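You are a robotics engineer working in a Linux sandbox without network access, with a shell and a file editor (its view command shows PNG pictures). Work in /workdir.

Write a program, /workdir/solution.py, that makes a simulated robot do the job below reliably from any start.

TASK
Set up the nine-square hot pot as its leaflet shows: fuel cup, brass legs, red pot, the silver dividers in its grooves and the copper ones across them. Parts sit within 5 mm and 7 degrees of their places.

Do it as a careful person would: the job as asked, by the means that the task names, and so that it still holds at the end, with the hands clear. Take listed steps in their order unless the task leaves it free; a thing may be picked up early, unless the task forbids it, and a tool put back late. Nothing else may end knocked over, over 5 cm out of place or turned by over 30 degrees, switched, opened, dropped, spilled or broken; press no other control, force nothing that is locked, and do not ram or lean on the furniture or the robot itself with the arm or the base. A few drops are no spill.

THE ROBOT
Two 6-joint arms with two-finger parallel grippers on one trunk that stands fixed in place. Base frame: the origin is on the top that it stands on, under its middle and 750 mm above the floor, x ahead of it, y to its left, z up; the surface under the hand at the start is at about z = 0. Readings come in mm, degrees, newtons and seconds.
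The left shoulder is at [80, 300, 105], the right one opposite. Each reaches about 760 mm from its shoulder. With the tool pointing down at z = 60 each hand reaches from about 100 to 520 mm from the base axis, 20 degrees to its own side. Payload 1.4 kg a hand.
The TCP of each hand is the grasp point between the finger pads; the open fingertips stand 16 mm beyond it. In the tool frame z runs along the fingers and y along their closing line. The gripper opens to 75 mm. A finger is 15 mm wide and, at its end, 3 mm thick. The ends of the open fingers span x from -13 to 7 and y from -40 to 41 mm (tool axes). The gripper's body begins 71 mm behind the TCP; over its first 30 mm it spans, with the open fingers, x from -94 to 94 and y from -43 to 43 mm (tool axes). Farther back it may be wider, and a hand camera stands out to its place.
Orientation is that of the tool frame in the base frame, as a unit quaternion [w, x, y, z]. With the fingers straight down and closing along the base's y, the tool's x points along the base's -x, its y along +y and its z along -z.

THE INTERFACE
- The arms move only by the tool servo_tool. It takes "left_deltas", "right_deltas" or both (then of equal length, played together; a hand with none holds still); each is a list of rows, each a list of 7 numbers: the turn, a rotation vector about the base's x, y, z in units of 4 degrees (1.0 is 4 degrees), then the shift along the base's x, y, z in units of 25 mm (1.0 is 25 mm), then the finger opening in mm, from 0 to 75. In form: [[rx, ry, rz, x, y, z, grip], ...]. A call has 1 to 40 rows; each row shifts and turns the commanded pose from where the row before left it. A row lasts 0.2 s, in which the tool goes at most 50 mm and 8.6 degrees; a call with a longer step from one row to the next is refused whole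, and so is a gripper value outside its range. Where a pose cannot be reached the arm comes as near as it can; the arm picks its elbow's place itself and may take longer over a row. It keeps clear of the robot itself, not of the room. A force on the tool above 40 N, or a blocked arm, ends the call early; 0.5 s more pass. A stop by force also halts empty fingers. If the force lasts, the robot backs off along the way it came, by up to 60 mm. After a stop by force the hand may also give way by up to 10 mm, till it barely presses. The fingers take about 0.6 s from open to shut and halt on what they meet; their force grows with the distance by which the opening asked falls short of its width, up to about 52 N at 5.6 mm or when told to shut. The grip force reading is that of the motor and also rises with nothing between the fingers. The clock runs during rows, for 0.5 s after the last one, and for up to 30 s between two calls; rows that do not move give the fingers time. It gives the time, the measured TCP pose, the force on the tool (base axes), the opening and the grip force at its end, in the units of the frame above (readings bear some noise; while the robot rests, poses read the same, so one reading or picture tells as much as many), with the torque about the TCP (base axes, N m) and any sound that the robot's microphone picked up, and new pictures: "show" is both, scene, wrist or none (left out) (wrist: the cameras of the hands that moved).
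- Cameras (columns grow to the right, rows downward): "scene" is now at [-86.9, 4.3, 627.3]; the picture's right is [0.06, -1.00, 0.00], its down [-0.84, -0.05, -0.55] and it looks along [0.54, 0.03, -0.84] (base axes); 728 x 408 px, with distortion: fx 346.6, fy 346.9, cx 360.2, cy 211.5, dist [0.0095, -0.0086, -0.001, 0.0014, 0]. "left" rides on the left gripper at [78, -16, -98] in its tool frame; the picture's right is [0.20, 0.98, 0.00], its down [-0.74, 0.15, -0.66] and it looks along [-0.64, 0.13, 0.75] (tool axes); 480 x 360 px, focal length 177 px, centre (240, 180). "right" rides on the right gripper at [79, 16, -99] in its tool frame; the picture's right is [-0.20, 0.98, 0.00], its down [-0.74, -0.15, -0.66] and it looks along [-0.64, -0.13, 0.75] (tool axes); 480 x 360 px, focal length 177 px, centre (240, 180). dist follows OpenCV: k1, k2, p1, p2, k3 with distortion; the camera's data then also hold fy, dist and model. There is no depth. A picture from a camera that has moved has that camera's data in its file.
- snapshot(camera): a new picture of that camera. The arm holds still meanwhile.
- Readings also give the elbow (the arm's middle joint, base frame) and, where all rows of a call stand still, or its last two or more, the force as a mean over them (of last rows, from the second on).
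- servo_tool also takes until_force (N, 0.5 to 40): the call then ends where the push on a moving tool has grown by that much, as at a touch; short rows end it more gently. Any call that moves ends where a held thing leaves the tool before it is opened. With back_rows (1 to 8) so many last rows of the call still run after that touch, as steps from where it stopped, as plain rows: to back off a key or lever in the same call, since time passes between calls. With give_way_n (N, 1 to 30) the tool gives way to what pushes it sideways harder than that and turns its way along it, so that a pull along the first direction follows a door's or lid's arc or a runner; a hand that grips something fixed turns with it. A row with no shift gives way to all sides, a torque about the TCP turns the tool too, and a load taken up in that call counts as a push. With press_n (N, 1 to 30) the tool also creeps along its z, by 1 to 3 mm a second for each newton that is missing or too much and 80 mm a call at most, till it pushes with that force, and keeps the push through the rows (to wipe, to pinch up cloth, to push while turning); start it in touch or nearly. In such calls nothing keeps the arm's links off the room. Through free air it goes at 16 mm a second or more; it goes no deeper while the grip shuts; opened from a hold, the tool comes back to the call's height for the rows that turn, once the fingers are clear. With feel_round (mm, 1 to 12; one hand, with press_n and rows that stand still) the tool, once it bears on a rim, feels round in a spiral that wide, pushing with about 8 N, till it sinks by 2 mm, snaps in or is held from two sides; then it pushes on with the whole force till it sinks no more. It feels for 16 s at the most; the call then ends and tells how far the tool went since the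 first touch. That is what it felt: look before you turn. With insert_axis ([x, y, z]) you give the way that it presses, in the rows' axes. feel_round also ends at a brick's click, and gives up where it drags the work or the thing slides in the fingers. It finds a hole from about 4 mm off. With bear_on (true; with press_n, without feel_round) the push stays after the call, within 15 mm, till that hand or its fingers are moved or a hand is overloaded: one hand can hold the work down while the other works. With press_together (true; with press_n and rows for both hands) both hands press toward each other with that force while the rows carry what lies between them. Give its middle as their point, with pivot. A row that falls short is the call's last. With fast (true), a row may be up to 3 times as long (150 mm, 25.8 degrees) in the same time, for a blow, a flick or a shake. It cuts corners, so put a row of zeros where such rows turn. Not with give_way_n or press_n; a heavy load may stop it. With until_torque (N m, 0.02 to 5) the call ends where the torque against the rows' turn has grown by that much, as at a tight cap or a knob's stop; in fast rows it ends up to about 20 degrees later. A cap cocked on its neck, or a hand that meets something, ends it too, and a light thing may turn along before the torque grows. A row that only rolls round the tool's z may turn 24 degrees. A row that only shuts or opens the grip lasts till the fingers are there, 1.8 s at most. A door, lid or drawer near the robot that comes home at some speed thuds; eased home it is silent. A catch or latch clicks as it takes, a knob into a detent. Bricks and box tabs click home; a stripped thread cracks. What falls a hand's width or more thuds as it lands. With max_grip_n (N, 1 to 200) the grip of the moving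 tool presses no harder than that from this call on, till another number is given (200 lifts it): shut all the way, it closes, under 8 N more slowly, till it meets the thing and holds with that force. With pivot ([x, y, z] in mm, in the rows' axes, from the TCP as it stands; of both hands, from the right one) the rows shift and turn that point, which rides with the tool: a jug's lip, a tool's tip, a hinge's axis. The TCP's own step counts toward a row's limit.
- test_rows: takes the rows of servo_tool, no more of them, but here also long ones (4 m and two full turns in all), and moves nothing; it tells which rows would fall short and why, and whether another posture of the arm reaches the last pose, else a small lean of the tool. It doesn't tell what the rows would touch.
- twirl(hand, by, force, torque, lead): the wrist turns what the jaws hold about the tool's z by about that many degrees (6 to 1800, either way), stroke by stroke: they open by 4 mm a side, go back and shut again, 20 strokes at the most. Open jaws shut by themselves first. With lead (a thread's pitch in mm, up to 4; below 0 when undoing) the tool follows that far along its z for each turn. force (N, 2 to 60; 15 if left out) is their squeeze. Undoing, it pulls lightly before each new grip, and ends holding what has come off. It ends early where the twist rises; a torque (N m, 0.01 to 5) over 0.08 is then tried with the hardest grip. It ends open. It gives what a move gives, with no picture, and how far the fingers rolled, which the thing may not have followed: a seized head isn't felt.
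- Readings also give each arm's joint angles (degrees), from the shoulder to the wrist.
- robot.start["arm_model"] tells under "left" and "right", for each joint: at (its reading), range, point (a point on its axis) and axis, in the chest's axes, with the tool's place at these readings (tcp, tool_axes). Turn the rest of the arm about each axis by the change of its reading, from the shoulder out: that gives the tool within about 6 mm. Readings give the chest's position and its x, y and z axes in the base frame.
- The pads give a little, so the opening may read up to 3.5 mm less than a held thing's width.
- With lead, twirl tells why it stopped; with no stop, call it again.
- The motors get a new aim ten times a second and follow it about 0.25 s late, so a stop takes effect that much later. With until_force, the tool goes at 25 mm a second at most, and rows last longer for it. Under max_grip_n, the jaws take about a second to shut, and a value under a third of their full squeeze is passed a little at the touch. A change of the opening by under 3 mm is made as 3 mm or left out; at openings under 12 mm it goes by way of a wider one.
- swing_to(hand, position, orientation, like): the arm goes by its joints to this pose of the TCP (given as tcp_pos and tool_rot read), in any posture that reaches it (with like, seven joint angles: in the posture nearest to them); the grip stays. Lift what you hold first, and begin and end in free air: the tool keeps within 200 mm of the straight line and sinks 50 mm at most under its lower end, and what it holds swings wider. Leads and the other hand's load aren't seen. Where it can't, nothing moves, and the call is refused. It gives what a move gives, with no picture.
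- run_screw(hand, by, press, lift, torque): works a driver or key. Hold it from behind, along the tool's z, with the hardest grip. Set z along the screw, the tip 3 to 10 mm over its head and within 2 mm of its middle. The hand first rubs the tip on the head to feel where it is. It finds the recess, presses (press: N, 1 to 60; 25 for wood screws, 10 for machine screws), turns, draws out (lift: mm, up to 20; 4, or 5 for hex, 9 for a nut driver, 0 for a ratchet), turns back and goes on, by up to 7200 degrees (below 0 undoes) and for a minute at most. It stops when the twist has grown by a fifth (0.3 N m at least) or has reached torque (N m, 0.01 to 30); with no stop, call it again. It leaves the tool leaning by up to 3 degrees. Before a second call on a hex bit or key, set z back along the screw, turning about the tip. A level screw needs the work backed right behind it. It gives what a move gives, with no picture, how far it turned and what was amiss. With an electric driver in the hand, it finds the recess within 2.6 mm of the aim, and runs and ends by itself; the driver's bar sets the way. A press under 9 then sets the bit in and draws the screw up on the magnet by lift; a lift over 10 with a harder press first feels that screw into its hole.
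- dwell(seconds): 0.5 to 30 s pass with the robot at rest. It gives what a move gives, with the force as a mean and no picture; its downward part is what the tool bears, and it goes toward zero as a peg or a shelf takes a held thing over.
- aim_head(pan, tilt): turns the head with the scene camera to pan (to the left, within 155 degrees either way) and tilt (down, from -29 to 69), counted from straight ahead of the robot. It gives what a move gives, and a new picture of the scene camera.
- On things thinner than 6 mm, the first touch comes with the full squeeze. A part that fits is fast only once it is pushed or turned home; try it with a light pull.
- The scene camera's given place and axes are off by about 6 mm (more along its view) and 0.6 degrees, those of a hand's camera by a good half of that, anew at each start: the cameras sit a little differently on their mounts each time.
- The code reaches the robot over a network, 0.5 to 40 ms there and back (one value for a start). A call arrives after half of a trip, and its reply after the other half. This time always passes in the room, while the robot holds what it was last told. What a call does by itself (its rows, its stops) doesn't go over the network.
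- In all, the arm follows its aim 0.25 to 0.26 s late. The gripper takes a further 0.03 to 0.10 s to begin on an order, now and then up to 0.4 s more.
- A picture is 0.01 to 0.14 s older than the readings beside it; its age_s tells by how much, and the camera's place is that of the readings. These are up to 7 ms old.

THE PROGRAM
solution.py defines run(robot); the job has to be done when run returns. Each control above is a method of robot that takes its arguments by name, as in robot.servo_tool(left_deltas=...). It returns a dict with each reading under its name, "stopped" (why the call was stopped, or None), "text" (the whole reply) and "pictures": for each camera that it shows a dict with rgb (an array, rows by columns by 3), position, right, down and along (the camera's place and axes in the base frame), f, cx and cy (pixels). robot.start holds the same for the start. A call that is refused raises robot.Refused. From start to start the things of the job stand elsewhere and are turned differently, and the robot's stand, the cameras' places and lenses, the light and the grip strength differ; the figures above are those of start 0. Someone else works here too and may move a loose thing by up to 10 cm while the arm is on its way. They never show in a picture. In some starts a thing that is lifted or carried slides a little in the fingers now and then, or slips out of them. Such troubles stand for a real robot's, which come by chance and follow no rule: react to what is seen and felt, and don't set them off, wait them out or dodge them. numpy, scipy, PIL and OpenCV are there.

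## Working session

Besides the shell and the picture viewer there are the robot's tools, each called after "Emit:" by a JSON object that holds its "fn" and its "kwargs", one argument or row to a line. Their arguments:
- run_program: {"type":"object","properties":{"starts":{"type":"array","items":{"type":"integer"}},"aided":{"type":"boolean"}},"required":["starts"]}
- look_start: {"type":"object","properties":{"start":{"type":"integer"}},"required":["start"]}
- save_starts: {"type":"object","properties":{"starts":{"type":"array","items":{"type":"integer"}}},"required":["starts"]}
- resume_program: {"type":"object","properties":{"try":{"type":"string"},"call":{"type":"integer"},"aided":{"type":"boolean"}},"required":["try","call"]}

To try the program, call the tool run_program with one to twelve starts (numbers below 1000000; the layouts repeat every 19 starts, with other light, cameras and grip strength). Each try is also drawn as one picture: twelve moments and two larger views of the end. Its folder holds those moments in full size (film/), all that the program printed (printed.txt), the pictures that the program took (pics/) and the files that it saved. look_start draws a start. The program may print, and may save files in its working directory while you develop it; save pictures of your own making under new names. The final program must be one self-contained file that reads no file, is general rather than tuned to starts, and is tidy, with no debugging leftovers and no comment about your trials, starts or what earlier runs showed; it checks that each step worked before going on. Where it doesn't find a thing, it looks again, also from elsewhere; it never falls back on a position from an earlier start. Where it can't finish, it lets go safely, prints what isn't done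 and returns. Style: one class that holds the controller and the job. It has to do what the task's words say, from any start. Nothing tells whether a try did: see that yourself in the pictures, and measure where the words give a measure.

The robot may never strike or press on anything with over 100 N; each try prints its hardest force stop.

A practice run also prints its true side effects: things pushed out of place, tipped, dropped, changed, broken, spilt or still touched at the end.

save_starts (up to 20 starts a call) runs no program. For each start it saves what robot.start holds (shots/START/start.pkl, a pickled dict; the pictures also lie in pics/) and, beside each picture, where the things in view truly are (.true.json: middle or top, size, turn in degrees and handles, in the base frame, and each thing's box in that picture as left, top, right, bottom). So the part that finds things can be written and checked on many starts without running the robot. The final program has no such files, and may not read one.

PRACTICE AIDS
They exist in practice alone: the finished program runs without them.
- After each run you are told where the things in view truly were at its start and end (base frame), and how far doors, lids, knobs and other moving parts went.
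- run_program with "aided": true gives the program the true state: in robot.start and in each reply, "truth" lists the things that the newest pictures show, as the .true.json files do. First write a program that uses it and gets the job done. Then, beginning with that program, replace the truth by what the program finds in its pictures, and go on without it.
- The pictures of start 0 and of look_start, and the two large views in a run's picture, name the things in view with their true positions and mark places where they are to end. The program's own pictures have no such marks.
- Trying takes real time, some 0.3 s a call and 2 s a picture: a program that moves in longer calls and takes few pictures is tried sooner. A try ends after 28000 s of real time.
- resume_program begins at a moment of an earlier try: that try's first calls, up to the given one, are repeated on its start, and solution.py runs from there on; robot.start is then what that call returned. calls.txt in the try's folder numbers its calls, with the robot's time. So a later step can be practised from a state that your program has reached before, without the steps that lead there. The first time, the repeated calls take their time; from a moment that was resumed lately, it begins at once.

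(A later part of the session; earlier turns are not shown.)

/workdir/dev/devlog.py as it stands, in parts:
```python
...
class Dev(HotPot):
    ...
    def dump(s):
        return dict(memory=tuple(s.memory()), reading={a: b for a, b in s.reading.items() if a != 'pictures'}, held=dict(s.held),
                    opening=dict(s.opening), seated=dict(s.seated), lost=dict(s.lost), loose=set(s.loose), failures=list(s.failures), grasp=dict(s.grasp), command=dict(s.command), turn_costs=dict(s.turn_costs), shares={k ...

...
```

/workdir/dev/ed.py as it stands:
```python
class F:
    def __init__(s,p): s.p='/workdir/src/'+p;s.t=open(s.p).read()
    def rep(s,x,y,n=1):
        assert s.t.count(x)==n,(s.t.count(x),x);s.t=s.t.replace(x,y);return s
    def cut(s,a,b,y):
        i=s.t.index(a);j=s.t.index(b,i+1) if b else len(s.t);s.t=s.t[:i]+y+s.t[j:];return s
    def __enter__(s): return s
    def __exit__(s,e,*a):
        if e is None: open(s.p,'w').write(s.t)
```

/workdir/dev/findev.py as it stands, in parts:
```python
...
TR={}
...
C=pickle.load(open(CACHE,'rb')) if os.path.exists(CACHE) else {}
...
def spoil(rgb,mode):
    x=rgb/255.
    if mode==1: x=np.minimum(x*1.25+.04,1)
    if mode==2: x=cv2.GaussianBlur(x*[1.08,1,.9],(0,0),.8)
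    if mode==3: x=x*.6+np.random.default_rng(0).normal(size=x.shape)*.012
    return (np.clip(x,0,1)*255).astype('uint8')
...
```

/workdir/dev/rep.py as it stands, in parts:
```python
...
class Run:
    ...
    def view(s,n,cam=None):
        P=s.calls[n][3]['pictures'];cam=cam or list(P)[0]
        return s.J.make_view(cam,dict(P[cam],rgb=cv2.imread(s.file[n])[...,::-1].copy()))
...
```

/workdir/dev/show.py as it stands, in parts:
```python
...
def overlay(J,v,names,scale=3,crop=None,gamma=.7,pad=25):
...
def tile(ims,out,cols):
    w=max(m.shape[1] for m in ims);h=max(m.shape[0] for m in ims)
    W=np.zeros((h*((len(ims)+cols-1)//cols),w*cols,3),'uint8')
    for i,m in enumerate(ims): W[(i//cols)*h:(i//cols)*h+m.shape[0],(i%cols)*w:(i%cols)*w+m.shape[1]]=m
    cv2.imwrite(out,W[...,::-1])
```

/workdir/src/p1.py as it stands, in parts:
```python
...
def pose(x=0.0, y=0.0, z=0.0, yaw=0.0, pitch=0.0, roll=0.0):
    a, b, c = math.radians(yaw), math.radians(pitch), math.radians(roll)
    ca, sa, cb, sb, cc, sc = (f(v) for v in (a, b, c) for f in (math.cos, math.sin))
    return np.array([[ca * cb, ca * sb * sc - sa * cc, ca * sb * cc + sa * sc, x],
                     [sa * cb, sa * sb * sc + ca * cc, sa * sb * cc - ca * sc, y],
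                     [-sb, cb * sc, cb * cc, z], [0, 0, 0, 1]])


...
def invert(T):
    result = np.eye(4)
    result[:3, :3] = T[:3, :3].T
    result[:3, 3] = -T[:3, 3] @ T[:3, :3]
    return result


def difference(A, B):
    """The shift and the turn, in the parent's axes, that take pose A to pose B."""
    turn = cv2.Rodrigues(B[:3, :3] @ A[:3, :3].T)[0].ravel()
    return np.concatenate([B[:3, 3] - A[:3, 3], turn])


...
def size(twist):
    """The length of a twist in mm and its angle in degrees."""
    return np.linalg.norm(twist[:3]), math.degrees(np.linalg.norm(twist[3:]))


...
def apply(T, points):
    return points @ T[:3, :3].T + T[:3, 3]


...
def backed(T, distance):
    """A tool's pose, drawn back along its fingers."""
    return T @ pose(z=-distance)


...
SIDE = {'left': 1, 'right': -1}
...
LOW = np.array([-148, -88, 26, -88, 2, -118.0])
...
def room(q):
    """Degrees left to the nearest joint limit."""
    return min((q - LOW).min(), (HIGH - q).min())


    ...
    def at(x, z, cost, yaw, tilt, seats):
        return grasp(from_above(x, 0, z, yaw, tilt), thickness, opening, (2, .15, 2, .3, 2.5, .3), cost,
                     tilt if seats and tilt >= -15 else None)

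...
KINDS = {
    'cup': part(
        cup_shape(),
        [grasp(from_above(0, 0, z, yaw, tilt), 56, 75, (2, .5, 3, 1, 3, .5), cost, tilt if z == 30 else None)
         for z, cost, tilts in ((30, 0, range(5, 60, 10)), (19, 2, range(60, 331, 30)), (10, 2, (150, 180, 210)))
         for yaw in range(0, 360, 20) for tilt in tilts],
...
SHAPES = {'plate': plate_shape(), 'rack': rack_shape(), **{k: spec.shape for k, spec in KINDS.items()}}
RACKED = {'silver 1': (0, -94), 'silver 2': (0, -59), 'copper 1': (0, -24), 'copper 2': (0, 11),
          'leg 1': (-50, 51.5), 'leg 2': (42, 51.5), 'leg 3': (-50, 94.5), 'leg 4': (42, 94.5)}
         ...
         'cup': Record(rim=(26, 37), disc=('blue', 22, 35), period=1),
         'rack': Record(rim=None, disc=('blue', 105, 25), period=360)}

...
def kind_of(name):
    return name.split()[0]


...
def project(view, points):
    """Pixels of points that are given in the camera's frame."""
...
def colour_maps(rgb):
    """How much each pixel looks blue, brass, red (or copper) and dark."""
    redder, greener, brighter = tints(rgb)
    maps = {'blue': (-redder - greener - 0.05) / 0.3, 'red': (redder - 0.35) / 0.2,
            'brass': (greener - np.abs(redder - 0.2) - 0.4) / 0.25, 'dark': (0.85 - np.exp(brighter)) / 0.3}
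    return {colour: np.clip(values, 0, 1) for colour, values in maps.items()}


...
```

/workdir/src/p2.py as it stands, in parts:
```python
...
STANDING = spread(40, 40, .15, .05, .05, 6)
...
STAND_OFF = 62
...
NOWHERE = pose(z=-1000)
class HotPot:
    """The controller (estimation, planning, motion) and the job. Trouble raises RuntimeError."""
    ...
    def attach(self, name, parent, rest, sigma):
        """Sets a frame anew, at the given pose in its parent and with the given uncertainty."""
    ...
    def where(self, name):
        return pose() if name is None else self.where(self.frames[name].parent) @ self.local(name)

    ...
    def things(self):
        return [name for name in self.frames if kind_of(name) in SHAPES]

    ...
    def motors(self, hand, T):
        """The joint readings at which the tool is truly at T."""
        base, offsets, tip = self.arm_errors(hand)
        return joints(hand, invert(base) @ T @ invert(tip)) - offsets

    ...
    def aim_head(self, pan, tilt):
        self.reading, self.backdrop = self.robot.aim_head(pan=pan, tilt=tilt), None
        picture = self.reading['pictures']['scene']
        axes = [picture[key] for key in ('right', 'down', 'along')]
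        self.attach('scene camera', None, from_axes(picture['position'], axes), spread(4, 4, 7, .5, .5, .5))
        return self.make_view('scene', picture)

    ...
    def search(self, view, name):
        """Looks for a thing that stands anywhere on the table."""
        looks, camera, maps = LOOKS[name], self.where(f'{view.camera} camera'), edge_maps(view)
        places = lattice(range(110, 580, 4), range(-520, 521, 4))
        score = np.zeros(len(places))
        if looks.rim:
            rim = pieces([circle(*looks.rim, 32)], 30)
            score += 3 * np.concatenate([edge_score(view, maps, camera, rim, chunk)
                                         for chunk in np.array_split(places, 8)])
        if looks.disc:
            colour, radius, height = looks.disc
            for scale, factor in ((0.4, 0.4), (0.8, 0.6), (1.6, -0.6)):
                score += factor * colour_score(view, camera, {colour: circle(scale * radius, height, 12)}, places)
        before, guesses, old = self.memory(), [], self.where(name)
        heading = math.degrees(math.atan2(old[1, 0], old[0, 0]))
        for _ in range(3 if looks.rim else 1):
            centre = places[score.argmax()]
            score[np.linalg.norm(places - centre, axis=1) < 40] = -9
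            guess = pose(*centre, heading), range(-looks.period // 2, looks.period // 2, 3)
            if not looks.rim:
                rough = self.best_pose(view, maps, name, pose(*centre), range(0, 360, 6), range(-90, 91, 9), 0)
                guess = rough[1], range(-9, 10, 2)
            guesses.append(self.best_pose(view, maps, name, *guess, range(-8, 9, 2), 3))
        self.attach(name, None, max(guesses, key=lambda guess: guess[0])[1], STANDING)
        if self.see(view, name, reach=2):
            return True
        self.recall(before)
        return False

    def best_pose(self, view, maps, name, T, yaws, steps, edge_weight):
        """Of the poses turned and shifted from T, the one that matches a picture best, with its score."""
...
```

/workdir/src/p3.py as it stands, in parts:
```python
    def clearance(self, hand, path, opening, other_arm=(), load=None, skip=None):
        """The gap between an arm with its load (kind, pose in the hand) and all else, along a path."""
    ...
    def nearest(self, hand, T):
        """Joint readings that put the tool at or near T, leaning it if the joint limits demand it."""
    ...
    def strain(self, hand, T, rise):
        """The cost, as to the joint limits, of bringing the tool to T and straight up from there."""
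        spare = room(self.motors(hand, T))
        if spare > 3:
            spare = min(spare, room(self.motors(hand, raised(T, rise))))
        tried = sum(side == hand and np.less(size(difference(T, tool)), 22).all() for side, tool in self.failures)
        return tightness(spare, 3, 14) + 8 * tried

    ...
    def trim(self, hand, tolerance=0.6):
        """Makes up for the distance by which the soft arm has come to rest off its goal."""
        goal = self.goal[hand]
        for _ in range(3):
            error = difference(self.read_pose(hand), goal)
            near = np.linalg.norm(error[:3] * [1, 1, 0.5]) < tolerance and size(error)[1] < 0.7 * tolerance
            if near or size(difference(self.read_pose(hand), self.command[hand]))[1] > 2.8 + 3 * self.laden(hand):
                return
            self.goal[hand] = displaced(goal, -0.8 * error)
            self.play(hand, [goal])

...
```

```bash
cd /workdir; cat > dev/t20.py <<'E'
import sys; sys.path.insert(0,'/workdir/dev')
from findev import *
ims=[]
for k,m in (('010_start12',0),('011_start3',0),('012_start19',0),('013_start30',0),('015_start1001',0),('014_start24',2)):
    c=C[k];T=TR[int(k.split('start')[1])%19]
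    rb=Record(start=c['reading'],Refused=KeyError,aim_head=lambda pan,tilt:dict(c['reading'],pictures=dict(scene=dict(c['pic'],rgb=spoil(c['pic']['rgb'],m)))))
    J=HotPot(rb);v=J.aim_head(0,58);bp=J.best_pose
    def b(*a):
        r=bp(*a);W=r[1];print(k,a[3][:2,3],'->',round(r[0],2),W[:2,3],round(math.degrees(math.atan2(W[1,0],W[0,0]))),'true',T['rack']);return r
    J.best_pose=b;J.search(v,'rack')
    col=np.stack([v.colours['red'],v.colours['brass'],v.colours['blue']],-1)
    ims+=[v.rgb[60:380,220:],(col*255).astype('uint8')[60:380,220:]]
tile(ims,'/workdir/dev/a.png',4)
E
python dev/t20.py
```

```text
010_start12 [ 198. -252.] -> 0.2 [ 288. -225.] -30 true ([348.0, -229.0, 11.0], -82.0)
010_start12 [ 288. -225.] -> 0.03 [ 290. -229.] -39 true ([348.0, -229.0, 11.0], -82.0)
011_start3 [ 182. -280.] -> 0.14 [ 272. -343.] 48 true ([325.0, -269.0, 11.0], -88.0)
011_start3 [ 272. -343.] -> 0.19 [ 276. -335.] 51 true ([325.0, -269.0, 11.0], -88.0)
012_start19 [ 246. -200.] -> 0.21 [ 336. -227.] -48 true ([393.0, -231.0, 11.0], -89.0)
012_start19 [ 336. -227.] -> 0.39 [ 344. -219.] -57 true ([393.0, -231.0, 11.0], -89.0)
013_start30 [ 234. -196.] -> 0.2 [ 324. -205.] -48 true ([384.0, -212.0, 11.0], -93.0)
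013_start30 [ 324. -205.] -> 0.34 [ 332. -199.] -57 true ([384.0, -212.0, 11.0], -93.0)
015_start1001 [ 202. -272.] -> 0.23 [ 283. -317.] -96 true ([323.0, -313.0, 11.0], -99.0)
015_start1001 [ 283. -317.] -> 1.0 [ 291. -309.] -101 true ([323.0, -313.0, 11.0], -99.0)
014_start24 [ 318. -172.] -> 0.65 [ 354. -190.] -78 true ([345.0, -184.0, 11.0], -74.0)
014_start24 [ 354. -190.] -> 1.59 [ 352. -192.] -75 true ([345.0, -184.0, 11.0], -74.0)
```

View /workdir/dev/a.png

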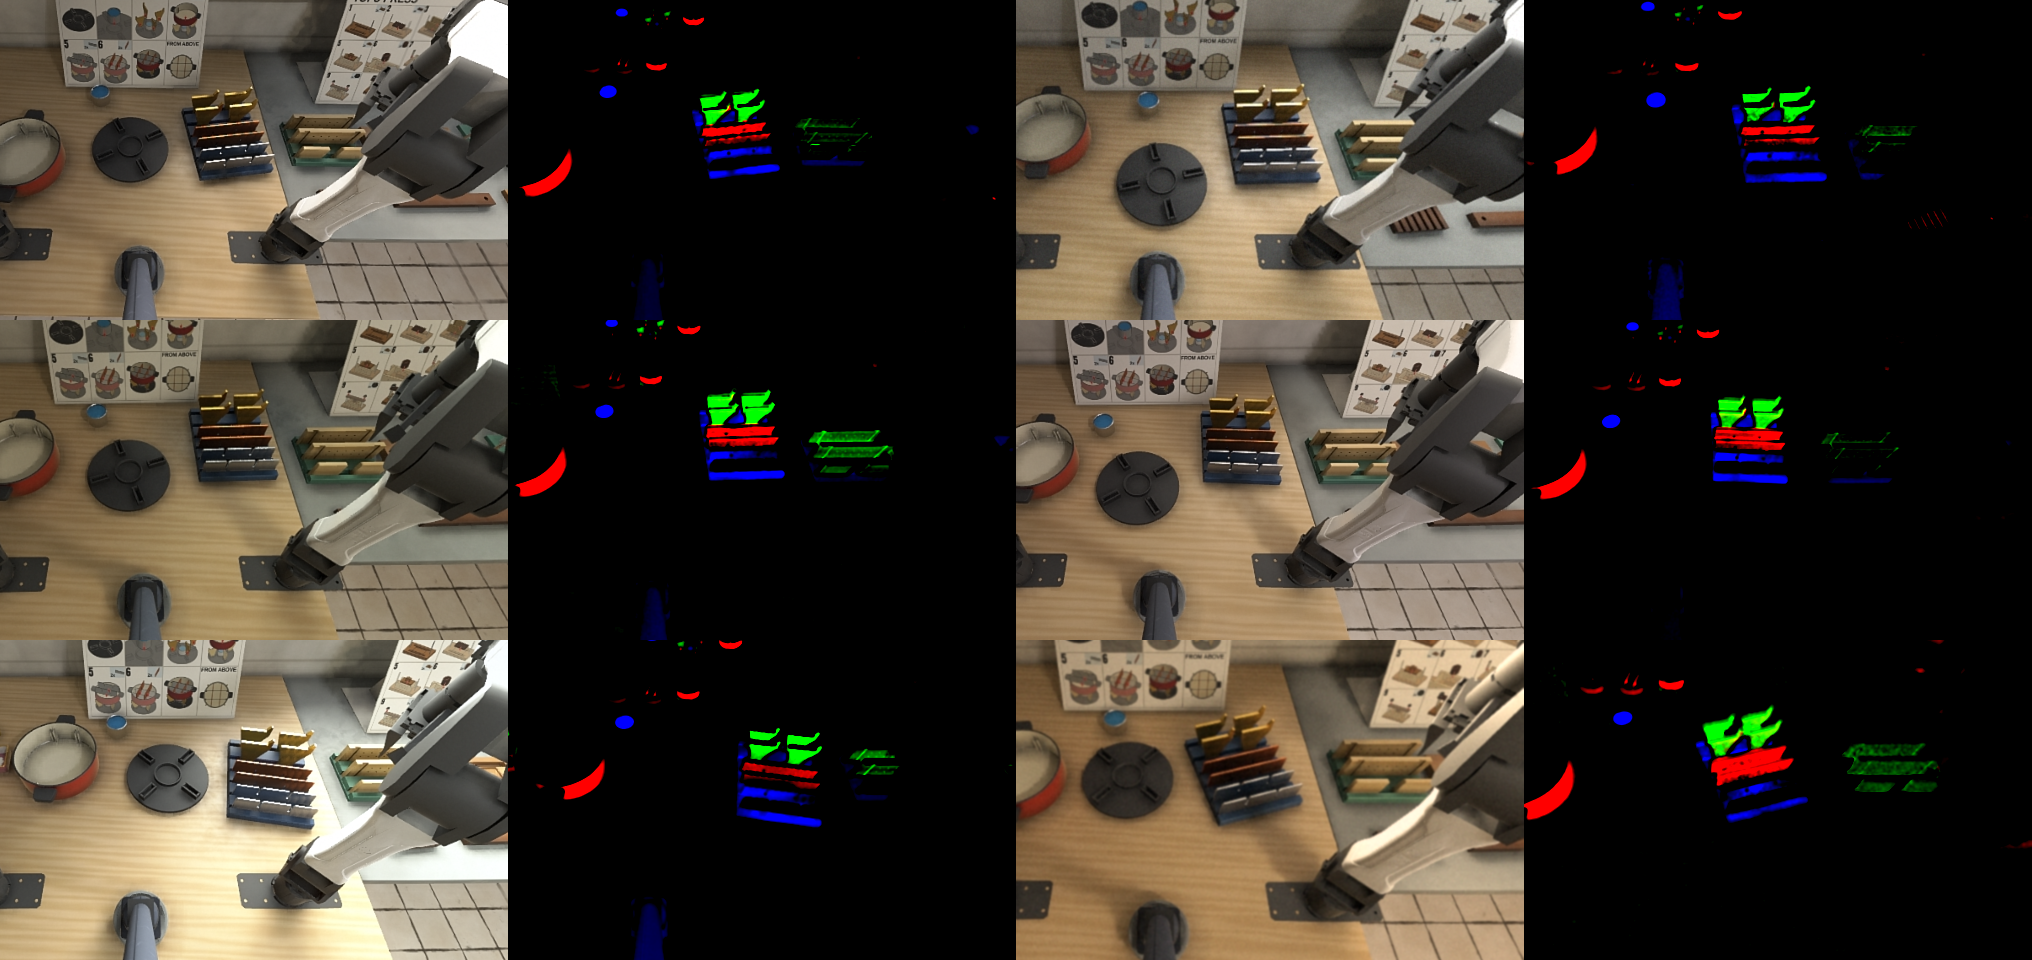

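```bash
cd /workdir; python - <<'E'
import sys; sys.path.insert(0,'dev')
from ed import F
with F('p1.py') as f:
    f.rep("disc=('blue', 105, 25), period=360)","disc=('gaudy', 105, 35), period=360)")
    f.rep('''"""How much each pixel looks blue, brass, red (or copper) and dark."""''','''"""How much each pixel looks blue, brass, red (or copper), any of these, and dark."""''')
    f.rep('''            'brass': (greener - np.abs(redder - 0.2) - 0.4) / 0.25, 'dark': (0.85 - np.exp(brighter)) / 0.3}
''','''            'brass': (greener - np.abs(redder - 0.2) - 0.4) / 0.25}
    maps.update(gaudy=np.max(list(maps.values()), 0), dark=(0.85 - np.exp(brighter)) / 0.3)
''')
with F('p2.py') as f:
    f.rep('''        for _ in range(3 if looks.rim else 1):
            centre = places[score.argmax()]
            score[np.linalg.norm(places - centre, axis=1) < 40] = -9
''','''        for _ in range(3):
            centre = places[score.argmax()]
            score[np.linalg.norm(places - centre, axis=1) < (40 if looks.rim else 90)] = -9
''')
E
(timeout 570 python dev/findev.py rack 0123 0 & timeout 570 python dev/findev.py rack 0123 1; wait)
```

```text
012_start24 2 rack NONE 391 74 share 0.88
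100 [0.67, 0.73, 0.84, 0.93] 4.23660183171
104 [0.61, 0.75, 0.85, 0.94] 4.305915809663461
```

```bash
cd /workdir; cat > dev/t21.py <<'E'
import sys; sys.path.insert(0,'/workdir/dev')
from findev import *
for d in sys.argv[1:]:
    R=Run(d);F=[f for f in R.fits if f['camera']=='scene' and f['name']=='rack'][1:];out=[]
    for f in F[3::2]+F[-1:]:
        J=R.at(f['after']);A=J.where('rack');J.shares={k:list(v) for k,v in J.shares.items()};n=sum(J.frames[p].parent=='rack' for p in RACKED)
        J.attach('rack',None,NOWHERE,STANDING);ok=J.search(R.view(f['pic']),'rack');s=size(difference(A,J.where('rack')))
        out.append(f'{n}:'+(f'{s[0]:.0f}/{s[1]:.0f}' if ok else 'NONE'))
    print(d,' '.join(out),flush=True)
E
(timeout 570 python dev/findev.py plate,pot,cup 0123 0 & timeout 570 python dev/findev.py plate,pot,cup 0123 1; wait)
```

```text
300 [0.62, 0.7, 0.88, 1.0] 1.5781983143233336
312 [0.63, 0.72, 0.88, 1.0] 1.5616640783461537
```

```bash
cd /workdir; (timeout 570 python dev/t21.py 014_start{21,24,38,39} 013_start{30,31,32} & timeout 570 python dev/t21.py 014_start{40,41,42,43} 013_start{33,35,36}; wait)
```

```text
014_start40 6:0/0 4:0/0 3:0/0 1:0/0 0:0/0
014_start21 6:0/0 4:0/0 3:0/0 1:0/0 0:0/0 0:0/0
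014_start41 6:0/0 4:0/0 3:0/0 1:0/0 0:12/180
014_start24 6:0/0 4:0/0 3:0/0 1:0/0 0:0/0
014_start42 6:0/0 4:0/0 3:0/0 1:0/0 0:0/0
014_start38 6:0/0 4:0/0 3:0/0 1:0/0 0:0/0
014_start43 6:0/0 4:0/0 3:1/180 1:0/0 0:0/0
014_start39 6:0/0 4:0/0 3:0/0 1:0/0 0:0/0
013_start33 6:0/0 4:0/0 3:0/0 1:0/0 0:12/180
013_start30 6:0/0 4:0/0 3:0/0 1:0/0 0:1/0
013_start35 6:0/0 4:0/0 3:0/0 1:0/0 0:0/0
013_start31 6:0/0 4:0/0 3:0/0 1:0/0 0:0/0
013_start36 6:0/0 4:0/0 3:0/0 1:1/0 0:1/0
013_start32 6:1/0 4:0/0 3:0/0 1:0/0 0:1/0
```

```bash
cd /workdir; python - <<'E'
import sys; sys.path.insert(0,'dev')
from ed import F
with F('p2.py') as f:
    f.rep('''        heading = math.degrees(math.atan2(old[1, 0], old[0, 0]))
''','''        heading = math.degrees(math.atan2(old[1, 0], old[0, 0]))
        turn = min(looks.period, 180 if self.surveyed else 360) // 2
''')
    f.rep('''            guess = pose(*centre, heading), range(-looks.period // 2, looks.period // 2, 3)
            if not looks.rim:
                rough = self.best_pose(view, maps, name, pose(*centre), range(0, 360, 6), range(-90, 91, 9), 0)
                guess = rough[1], range(-9, 10, 2)
            guesses.append(self.best_pose(view, maps, name, *guess, range(-8, 9, 2), 3))
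''','''            guess, yaws = pose(*centre, heading), range(-turn, turn + 1, 3)
            if not looks.rim:
                guess = self.best_pose(view, maps, name, guess, yaws[::2], range(-90, 91, 9), 0)[1]
                yaws = range(-9, 10, 2)
            guesses.append(self.best_pose(view, maps, name, guess, yaws, range(-8, 9, 2), 3))
''')
E
for s in 2 3 5 6; do echo == $s; grep -a '!' runs/015_start100$s/trace.txt | grep -v 'no hand' | cut -c1-130 | awk '!s[substr($0,1,24)]++' | head -14; done
cat > dev/t22.py <<'E'
import sys; sys.path.insert(0,'/workdir/dev')
from rep import *
ims=[]
for d,k in (('015_start1002',1),('015_start1003',1),('015_start1005',1),('015_start1006',1)):
    R=Run(d);F=[f for f in R.fits if f['camera']!='scene' and f['name'] in f['before']['lost'] and f['r']['share']>.6]
    for f in (F[-1],F[-2]):
        J=R.at(f['after']);v=R.view(f['pic']);im=overlay(J,v,[f['name']],2);c=project(v,apply(invert(J.where(v.camera+' camera'))@J.where(f['name']),SHAPES[kind_of(f['name'])].centre))*2
        x,y=np.clip(c.astype(int)-[240,200],0,[480,320]);ims.append(im[y:y+400,x:x+480])
tile(ims,'/workdir/dev/a.png',4)
E
python dev/t22.py
```

```text
== 2
!! DROP leg 4 [ 238. -136.   93.]
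#99 ! place: a part has slipped out
!! found leg 4 at [ 241. -136.   69.] tilt 1 true [243.0, -134.0, 68.0] tilt 0  cpu 61
!! DROP silver 2 [ 269. -183.  176.]
#238 ! place: a part has slipped out
!! found silver 2 at [ 249. -180.   24.] tilt 90 true [249.0, -178.0, 24.0] tilt 90  cpu 89
#260 ! take: the right arm stopped short: out of reach
== 3
!! DROP leg 1 [246.  10.  93.]
#110 ! place: a part has slipped out
!! found leg 1 at [262. -29.  45.] tilt 68 true [261.0, -28.0, 46.0] tilt 68  cpu 60
#134 ! place: the right arm stopped short: stopped in row 30 (right hand): the held thing left the tool; the commanded pose is now
!! found leg 4 at [ 289. -180.   29.] tilt 77 true [288.0, -179.0, 30.0] tilt 78  cpu 61
#156 ! take: the right arm stopped short: stopped in row 9 (right hand): the held thing left the tool; the commanded pose is now t
!! found leg 4 at [ 277. -181.   29.] tilt 77 true [276.0, -180.0, 30.0] tilt 78  cpu 64
!! found leg 1 at [261. -29.  46.] tilt 68 true [261.0, -28.0, 46.0] tilt 68  cpu 64
== 5
!! DROP cup [297.  52.  62.]
#46 ! place: a part has slipped out
!! found cup at [298.  39.  39.] tilt 19 true [298.0, 37.0, 39.0] tilt 20  cpu 67
!! DROP leg 2 [ 377. -188.  123.]
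#97 ! place: a part has slipped out
!! found leg 2 at [ 383. -184.   66.] tilt 39 true [381.0, -186.0, 66.0] tilt 39  cpu 59
#123 ! take: the leg 2 is not between the fingers
!! found leg 2 at [ 378. -198.   64.] tilt 30 true [375.0, -203.0, 63.0] tilt 31  cpu 64
!! DROP leg 1 [ 343. -173.   57.]
#185 ! take: a part has slipped out
!! found leg 1 at [ 366. -178.   63.] tilt 28 true [366.0, -181.0, 60.0] tilt 31  cpu 59
!! found leg 2 at [ 369. -178.   60.] tilt 30 true [366.0, -181.0, 60.0] tilt 31  cpu 60
!! found leg 1 at [ 406. -203.   55.] tilt 14 true [394.0, -205.0, 55.0] tilt 14  cpu 91
!! found leg 1 at [ 405. -203.   55.] tilt 13 true [394.0, -205.0, 55.0] tilt 14  cpu 61
== 6
!! DROP leg 4 [ 474. -270.   79.]
#103 ! place: a part has slipped out
!! found leg 4 at [ 472. -270.   54.] tilt 0 true [473.0, -262.0, 54.0] tilt 0  cpu 60
!! DROP leg 3 [355. -70.  63.]
#190 ! place: a part has slipped out
!! found leg 3 at [ 375. -126.   41.] tilt 44 true [374.0, -120.0, 40.0] tilt 45  cpu 63
!! DROP silver 2 [ 345. -230.  152.]
#272 ! take: a part has slipped out
!! found silver 2 at [ 306. -235.   23.] tilt 100 true [307.0, -228.0, 24.0] tilt 90  cpu 82
```

View /workdir/dev/a.png

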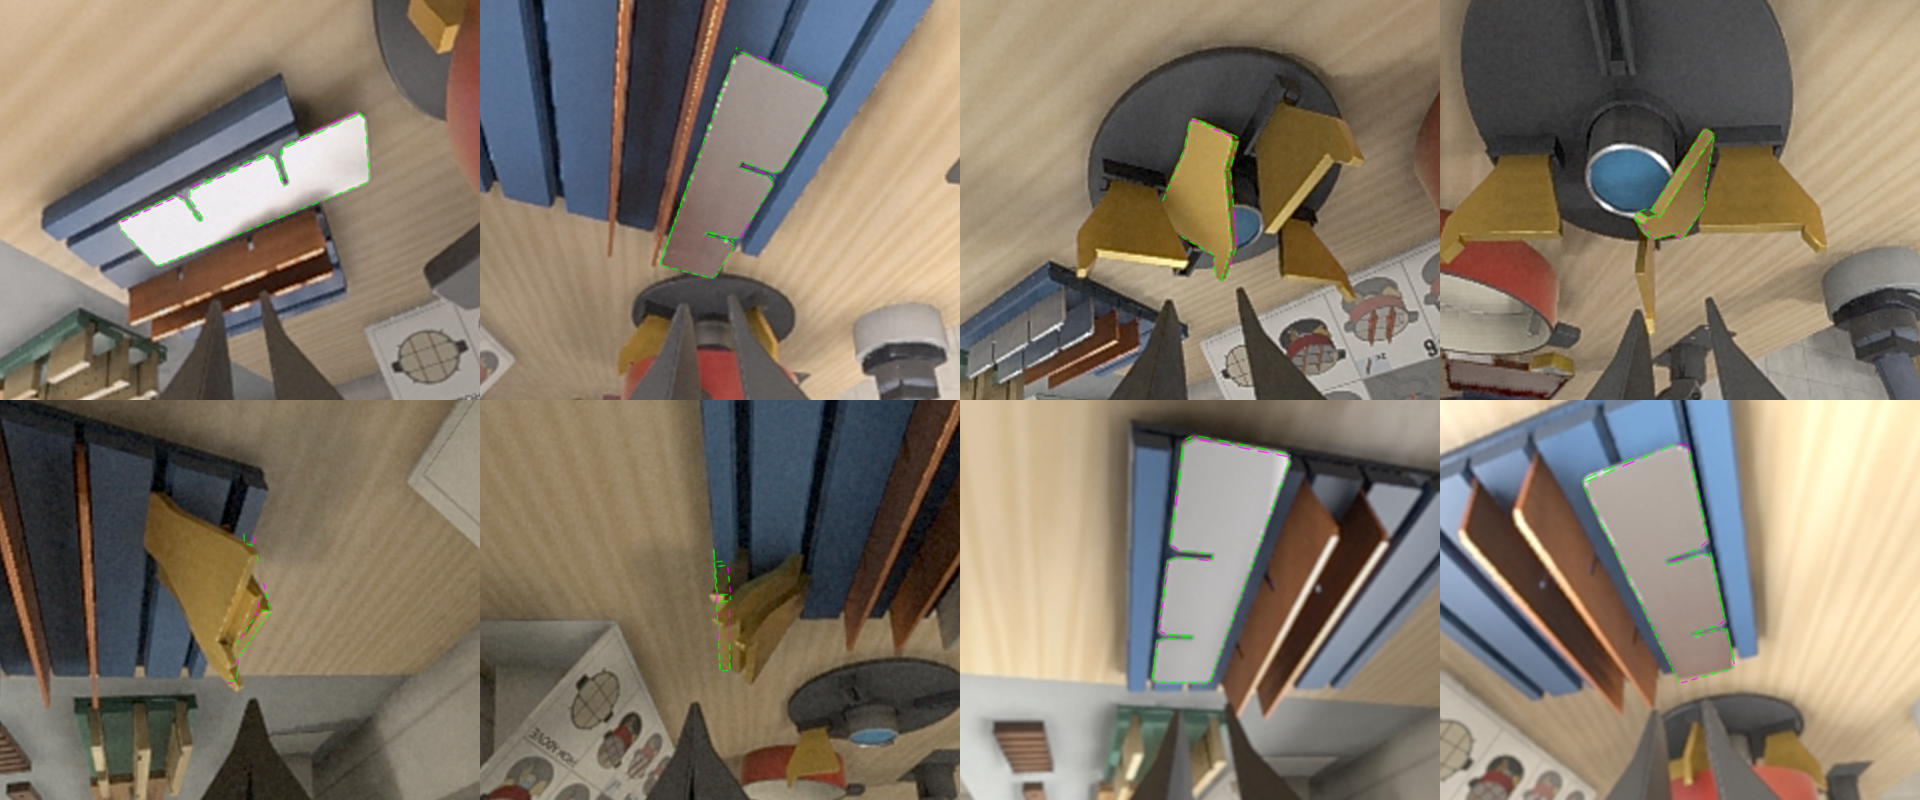

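```bash
cd /workdir; cat > dev/t23.py <<'E'
import sys; sys.path.insert(0,'/workdir/dev')
from rep import *
S={}
for d in ('015_start1002','015_start1003','015_start1005','015_start1006'):
    R=Run(d);E=[e for e in R.log if e['kind']=='recover'];S[d]=E[-2]['before']
pickle.dump(S,open('/workdir/dev/stuck.pkl','wb'))
for d,D in S.items():
    J=R.at(D);print(d,J.loose,J.seated,len(J.failures))
    kind=kind_of(list(J.loose)[0]);spec=KINDS[kind]
    for name in [n for n in J.things() if kind_of(n)==kind and n not in J.seated]:
        out=[]
        for h in SIDE:
            for g in spec.grasps:
                T=J.where(name)@g.pose
                if T[2,2]>-.2 or room(J.motors(h,T))<3: continue
                path=[J.nearest(h,backed(T,x)) for x in (0,15,40,STAND_OFF)]
                gap=J.clearance(h,path,g.opening)
                out.append((gap.min(),h,g.width,g.pose[:3,3].round().tolist(),round(math.degrees(math.acos(-T[2,2]))),J.strain(h,T,spec.sunk+25),path[-1][2]>LOW[2]+8))
        out.sort(key=lambda o:-o[0]);print(' ',name,len(out))
        for o in out[:5]: print('     %.1f'%o[0],*o[1:])
E
python dev/t23.py
```

```text
015_start1002 {'silver 2'} {'cup': 0, 'leg 2': 0, 'leg 4': 1, 'leg 1': 2, 'leg 3': 3, 'pot': 0, 'silver 1': 0} 0
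  silver 2 44
     -4.9 right 52 [-4.0, -18.0, 26.0] 12 0.0 True
     -4.9 right 52 [-4.0, -10.0, 26.0] 12 0.0 True
     -5.0 right 52 [-4.0, -17.0, 26.0] 25 0.0 True
     -5.2 right 52 [-4.0, -9.0, 26.0] 25 0.0 True
     -6.1 right 52 [-52.0, -18.0, 26.0] 0 2.1638409122538835 True
015_start1003 {'leg 1'} {'cup': 0, 'leg 2': 0, 'leg 4': 1, 'leg 3': 2} 0
  leg 1 96
     1.3 right 7 [29.0, -0.0, 62.0] 46 inf True
     -2.0 right 7 [22.0, 0.0, 65.0] 56 inf True
     -2.2 left 7 [25.0, 0.0, 60.0] 52 0.0 True
     -2.2 left 7 [26.0, -0.0, 60.0] 43 0.0 True
     -2.9 left 7 [27.0, -0.0, 60.0] 36 inf True
015_start1005 {'leg 1', 'leg 2'} {'cup': 0, 'leg 4': 0} 1
  leg 1 120
     -2.1 right 7 [22.0, 0.0, 63.0] 5 0.0 True
     -2.3 right 7 [22.0, 0.0, 65.0] 30 0.0 True
     -2.5 right 7 [23.0, 0.0, 66.0] 45 0.0 True
     -2.6 right 7 [22.0, 0.0, 64.0] 15 0.0 True
     -3.2 right 7 [-3.0, 0.0, 48.0] 45 0.0 True
  leg 2 57
     -4.6 left 7 [-18.0, 0.0, 61.0] 67 0.0 True
     -6.7 left 7 [-2.0, 0.0, 55.0] 67 0.0 True
     -6.9 left 7 [-2.0, 0.0, 55.0] 62 0.0 True
     -7.0 right 7 [23.0, 0.0, 67.0] 50 inf True
     -7.1 left 7 [-2.0, 0.0, 43.0] 67 0.0 True
  leg 3 117
     -5.0 right 7 [30.0, -0.0, 64.0] 0 0.27465277645682085 True
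     -5.5 right 7 [22.0, 0.0, 63.0] 15 2.446338816080198 True
     -5.5 left 7 [-19.0, 0.0, 61.0] 45 0.0 True
     -5.5 right 7 [-13.0, -0.0, 62.0] 30 0.0 True
     -5.7 right 7 [22.0, 0.0, 64.0] 0 0.04823079308692844 True
015_start1006 {'silver 2'} {'cup': 0, 'leg 2': 0, 'leg 4': 1, 'leg 1': 2, 'leg 3': 3, 'pot': 0, 'silver 1': 1} 0
  silver 2 60
     -3.1 right 52 [-60.0, -18.0, 26.0] 12 0.0 True
     -3.1 right 52 [-52.0, -18.0, 26.0] 2 0.0 True
     -3.1 right 52 [-60.0, -18.0, 26.0] 2 0.0 True
     -3.2 right 52 [-52.0, -18.0, 26.0] 13 0.0 True
     -3.4 right 52 [-4.0, -18.0, 26.0] 12 0.0 True
```

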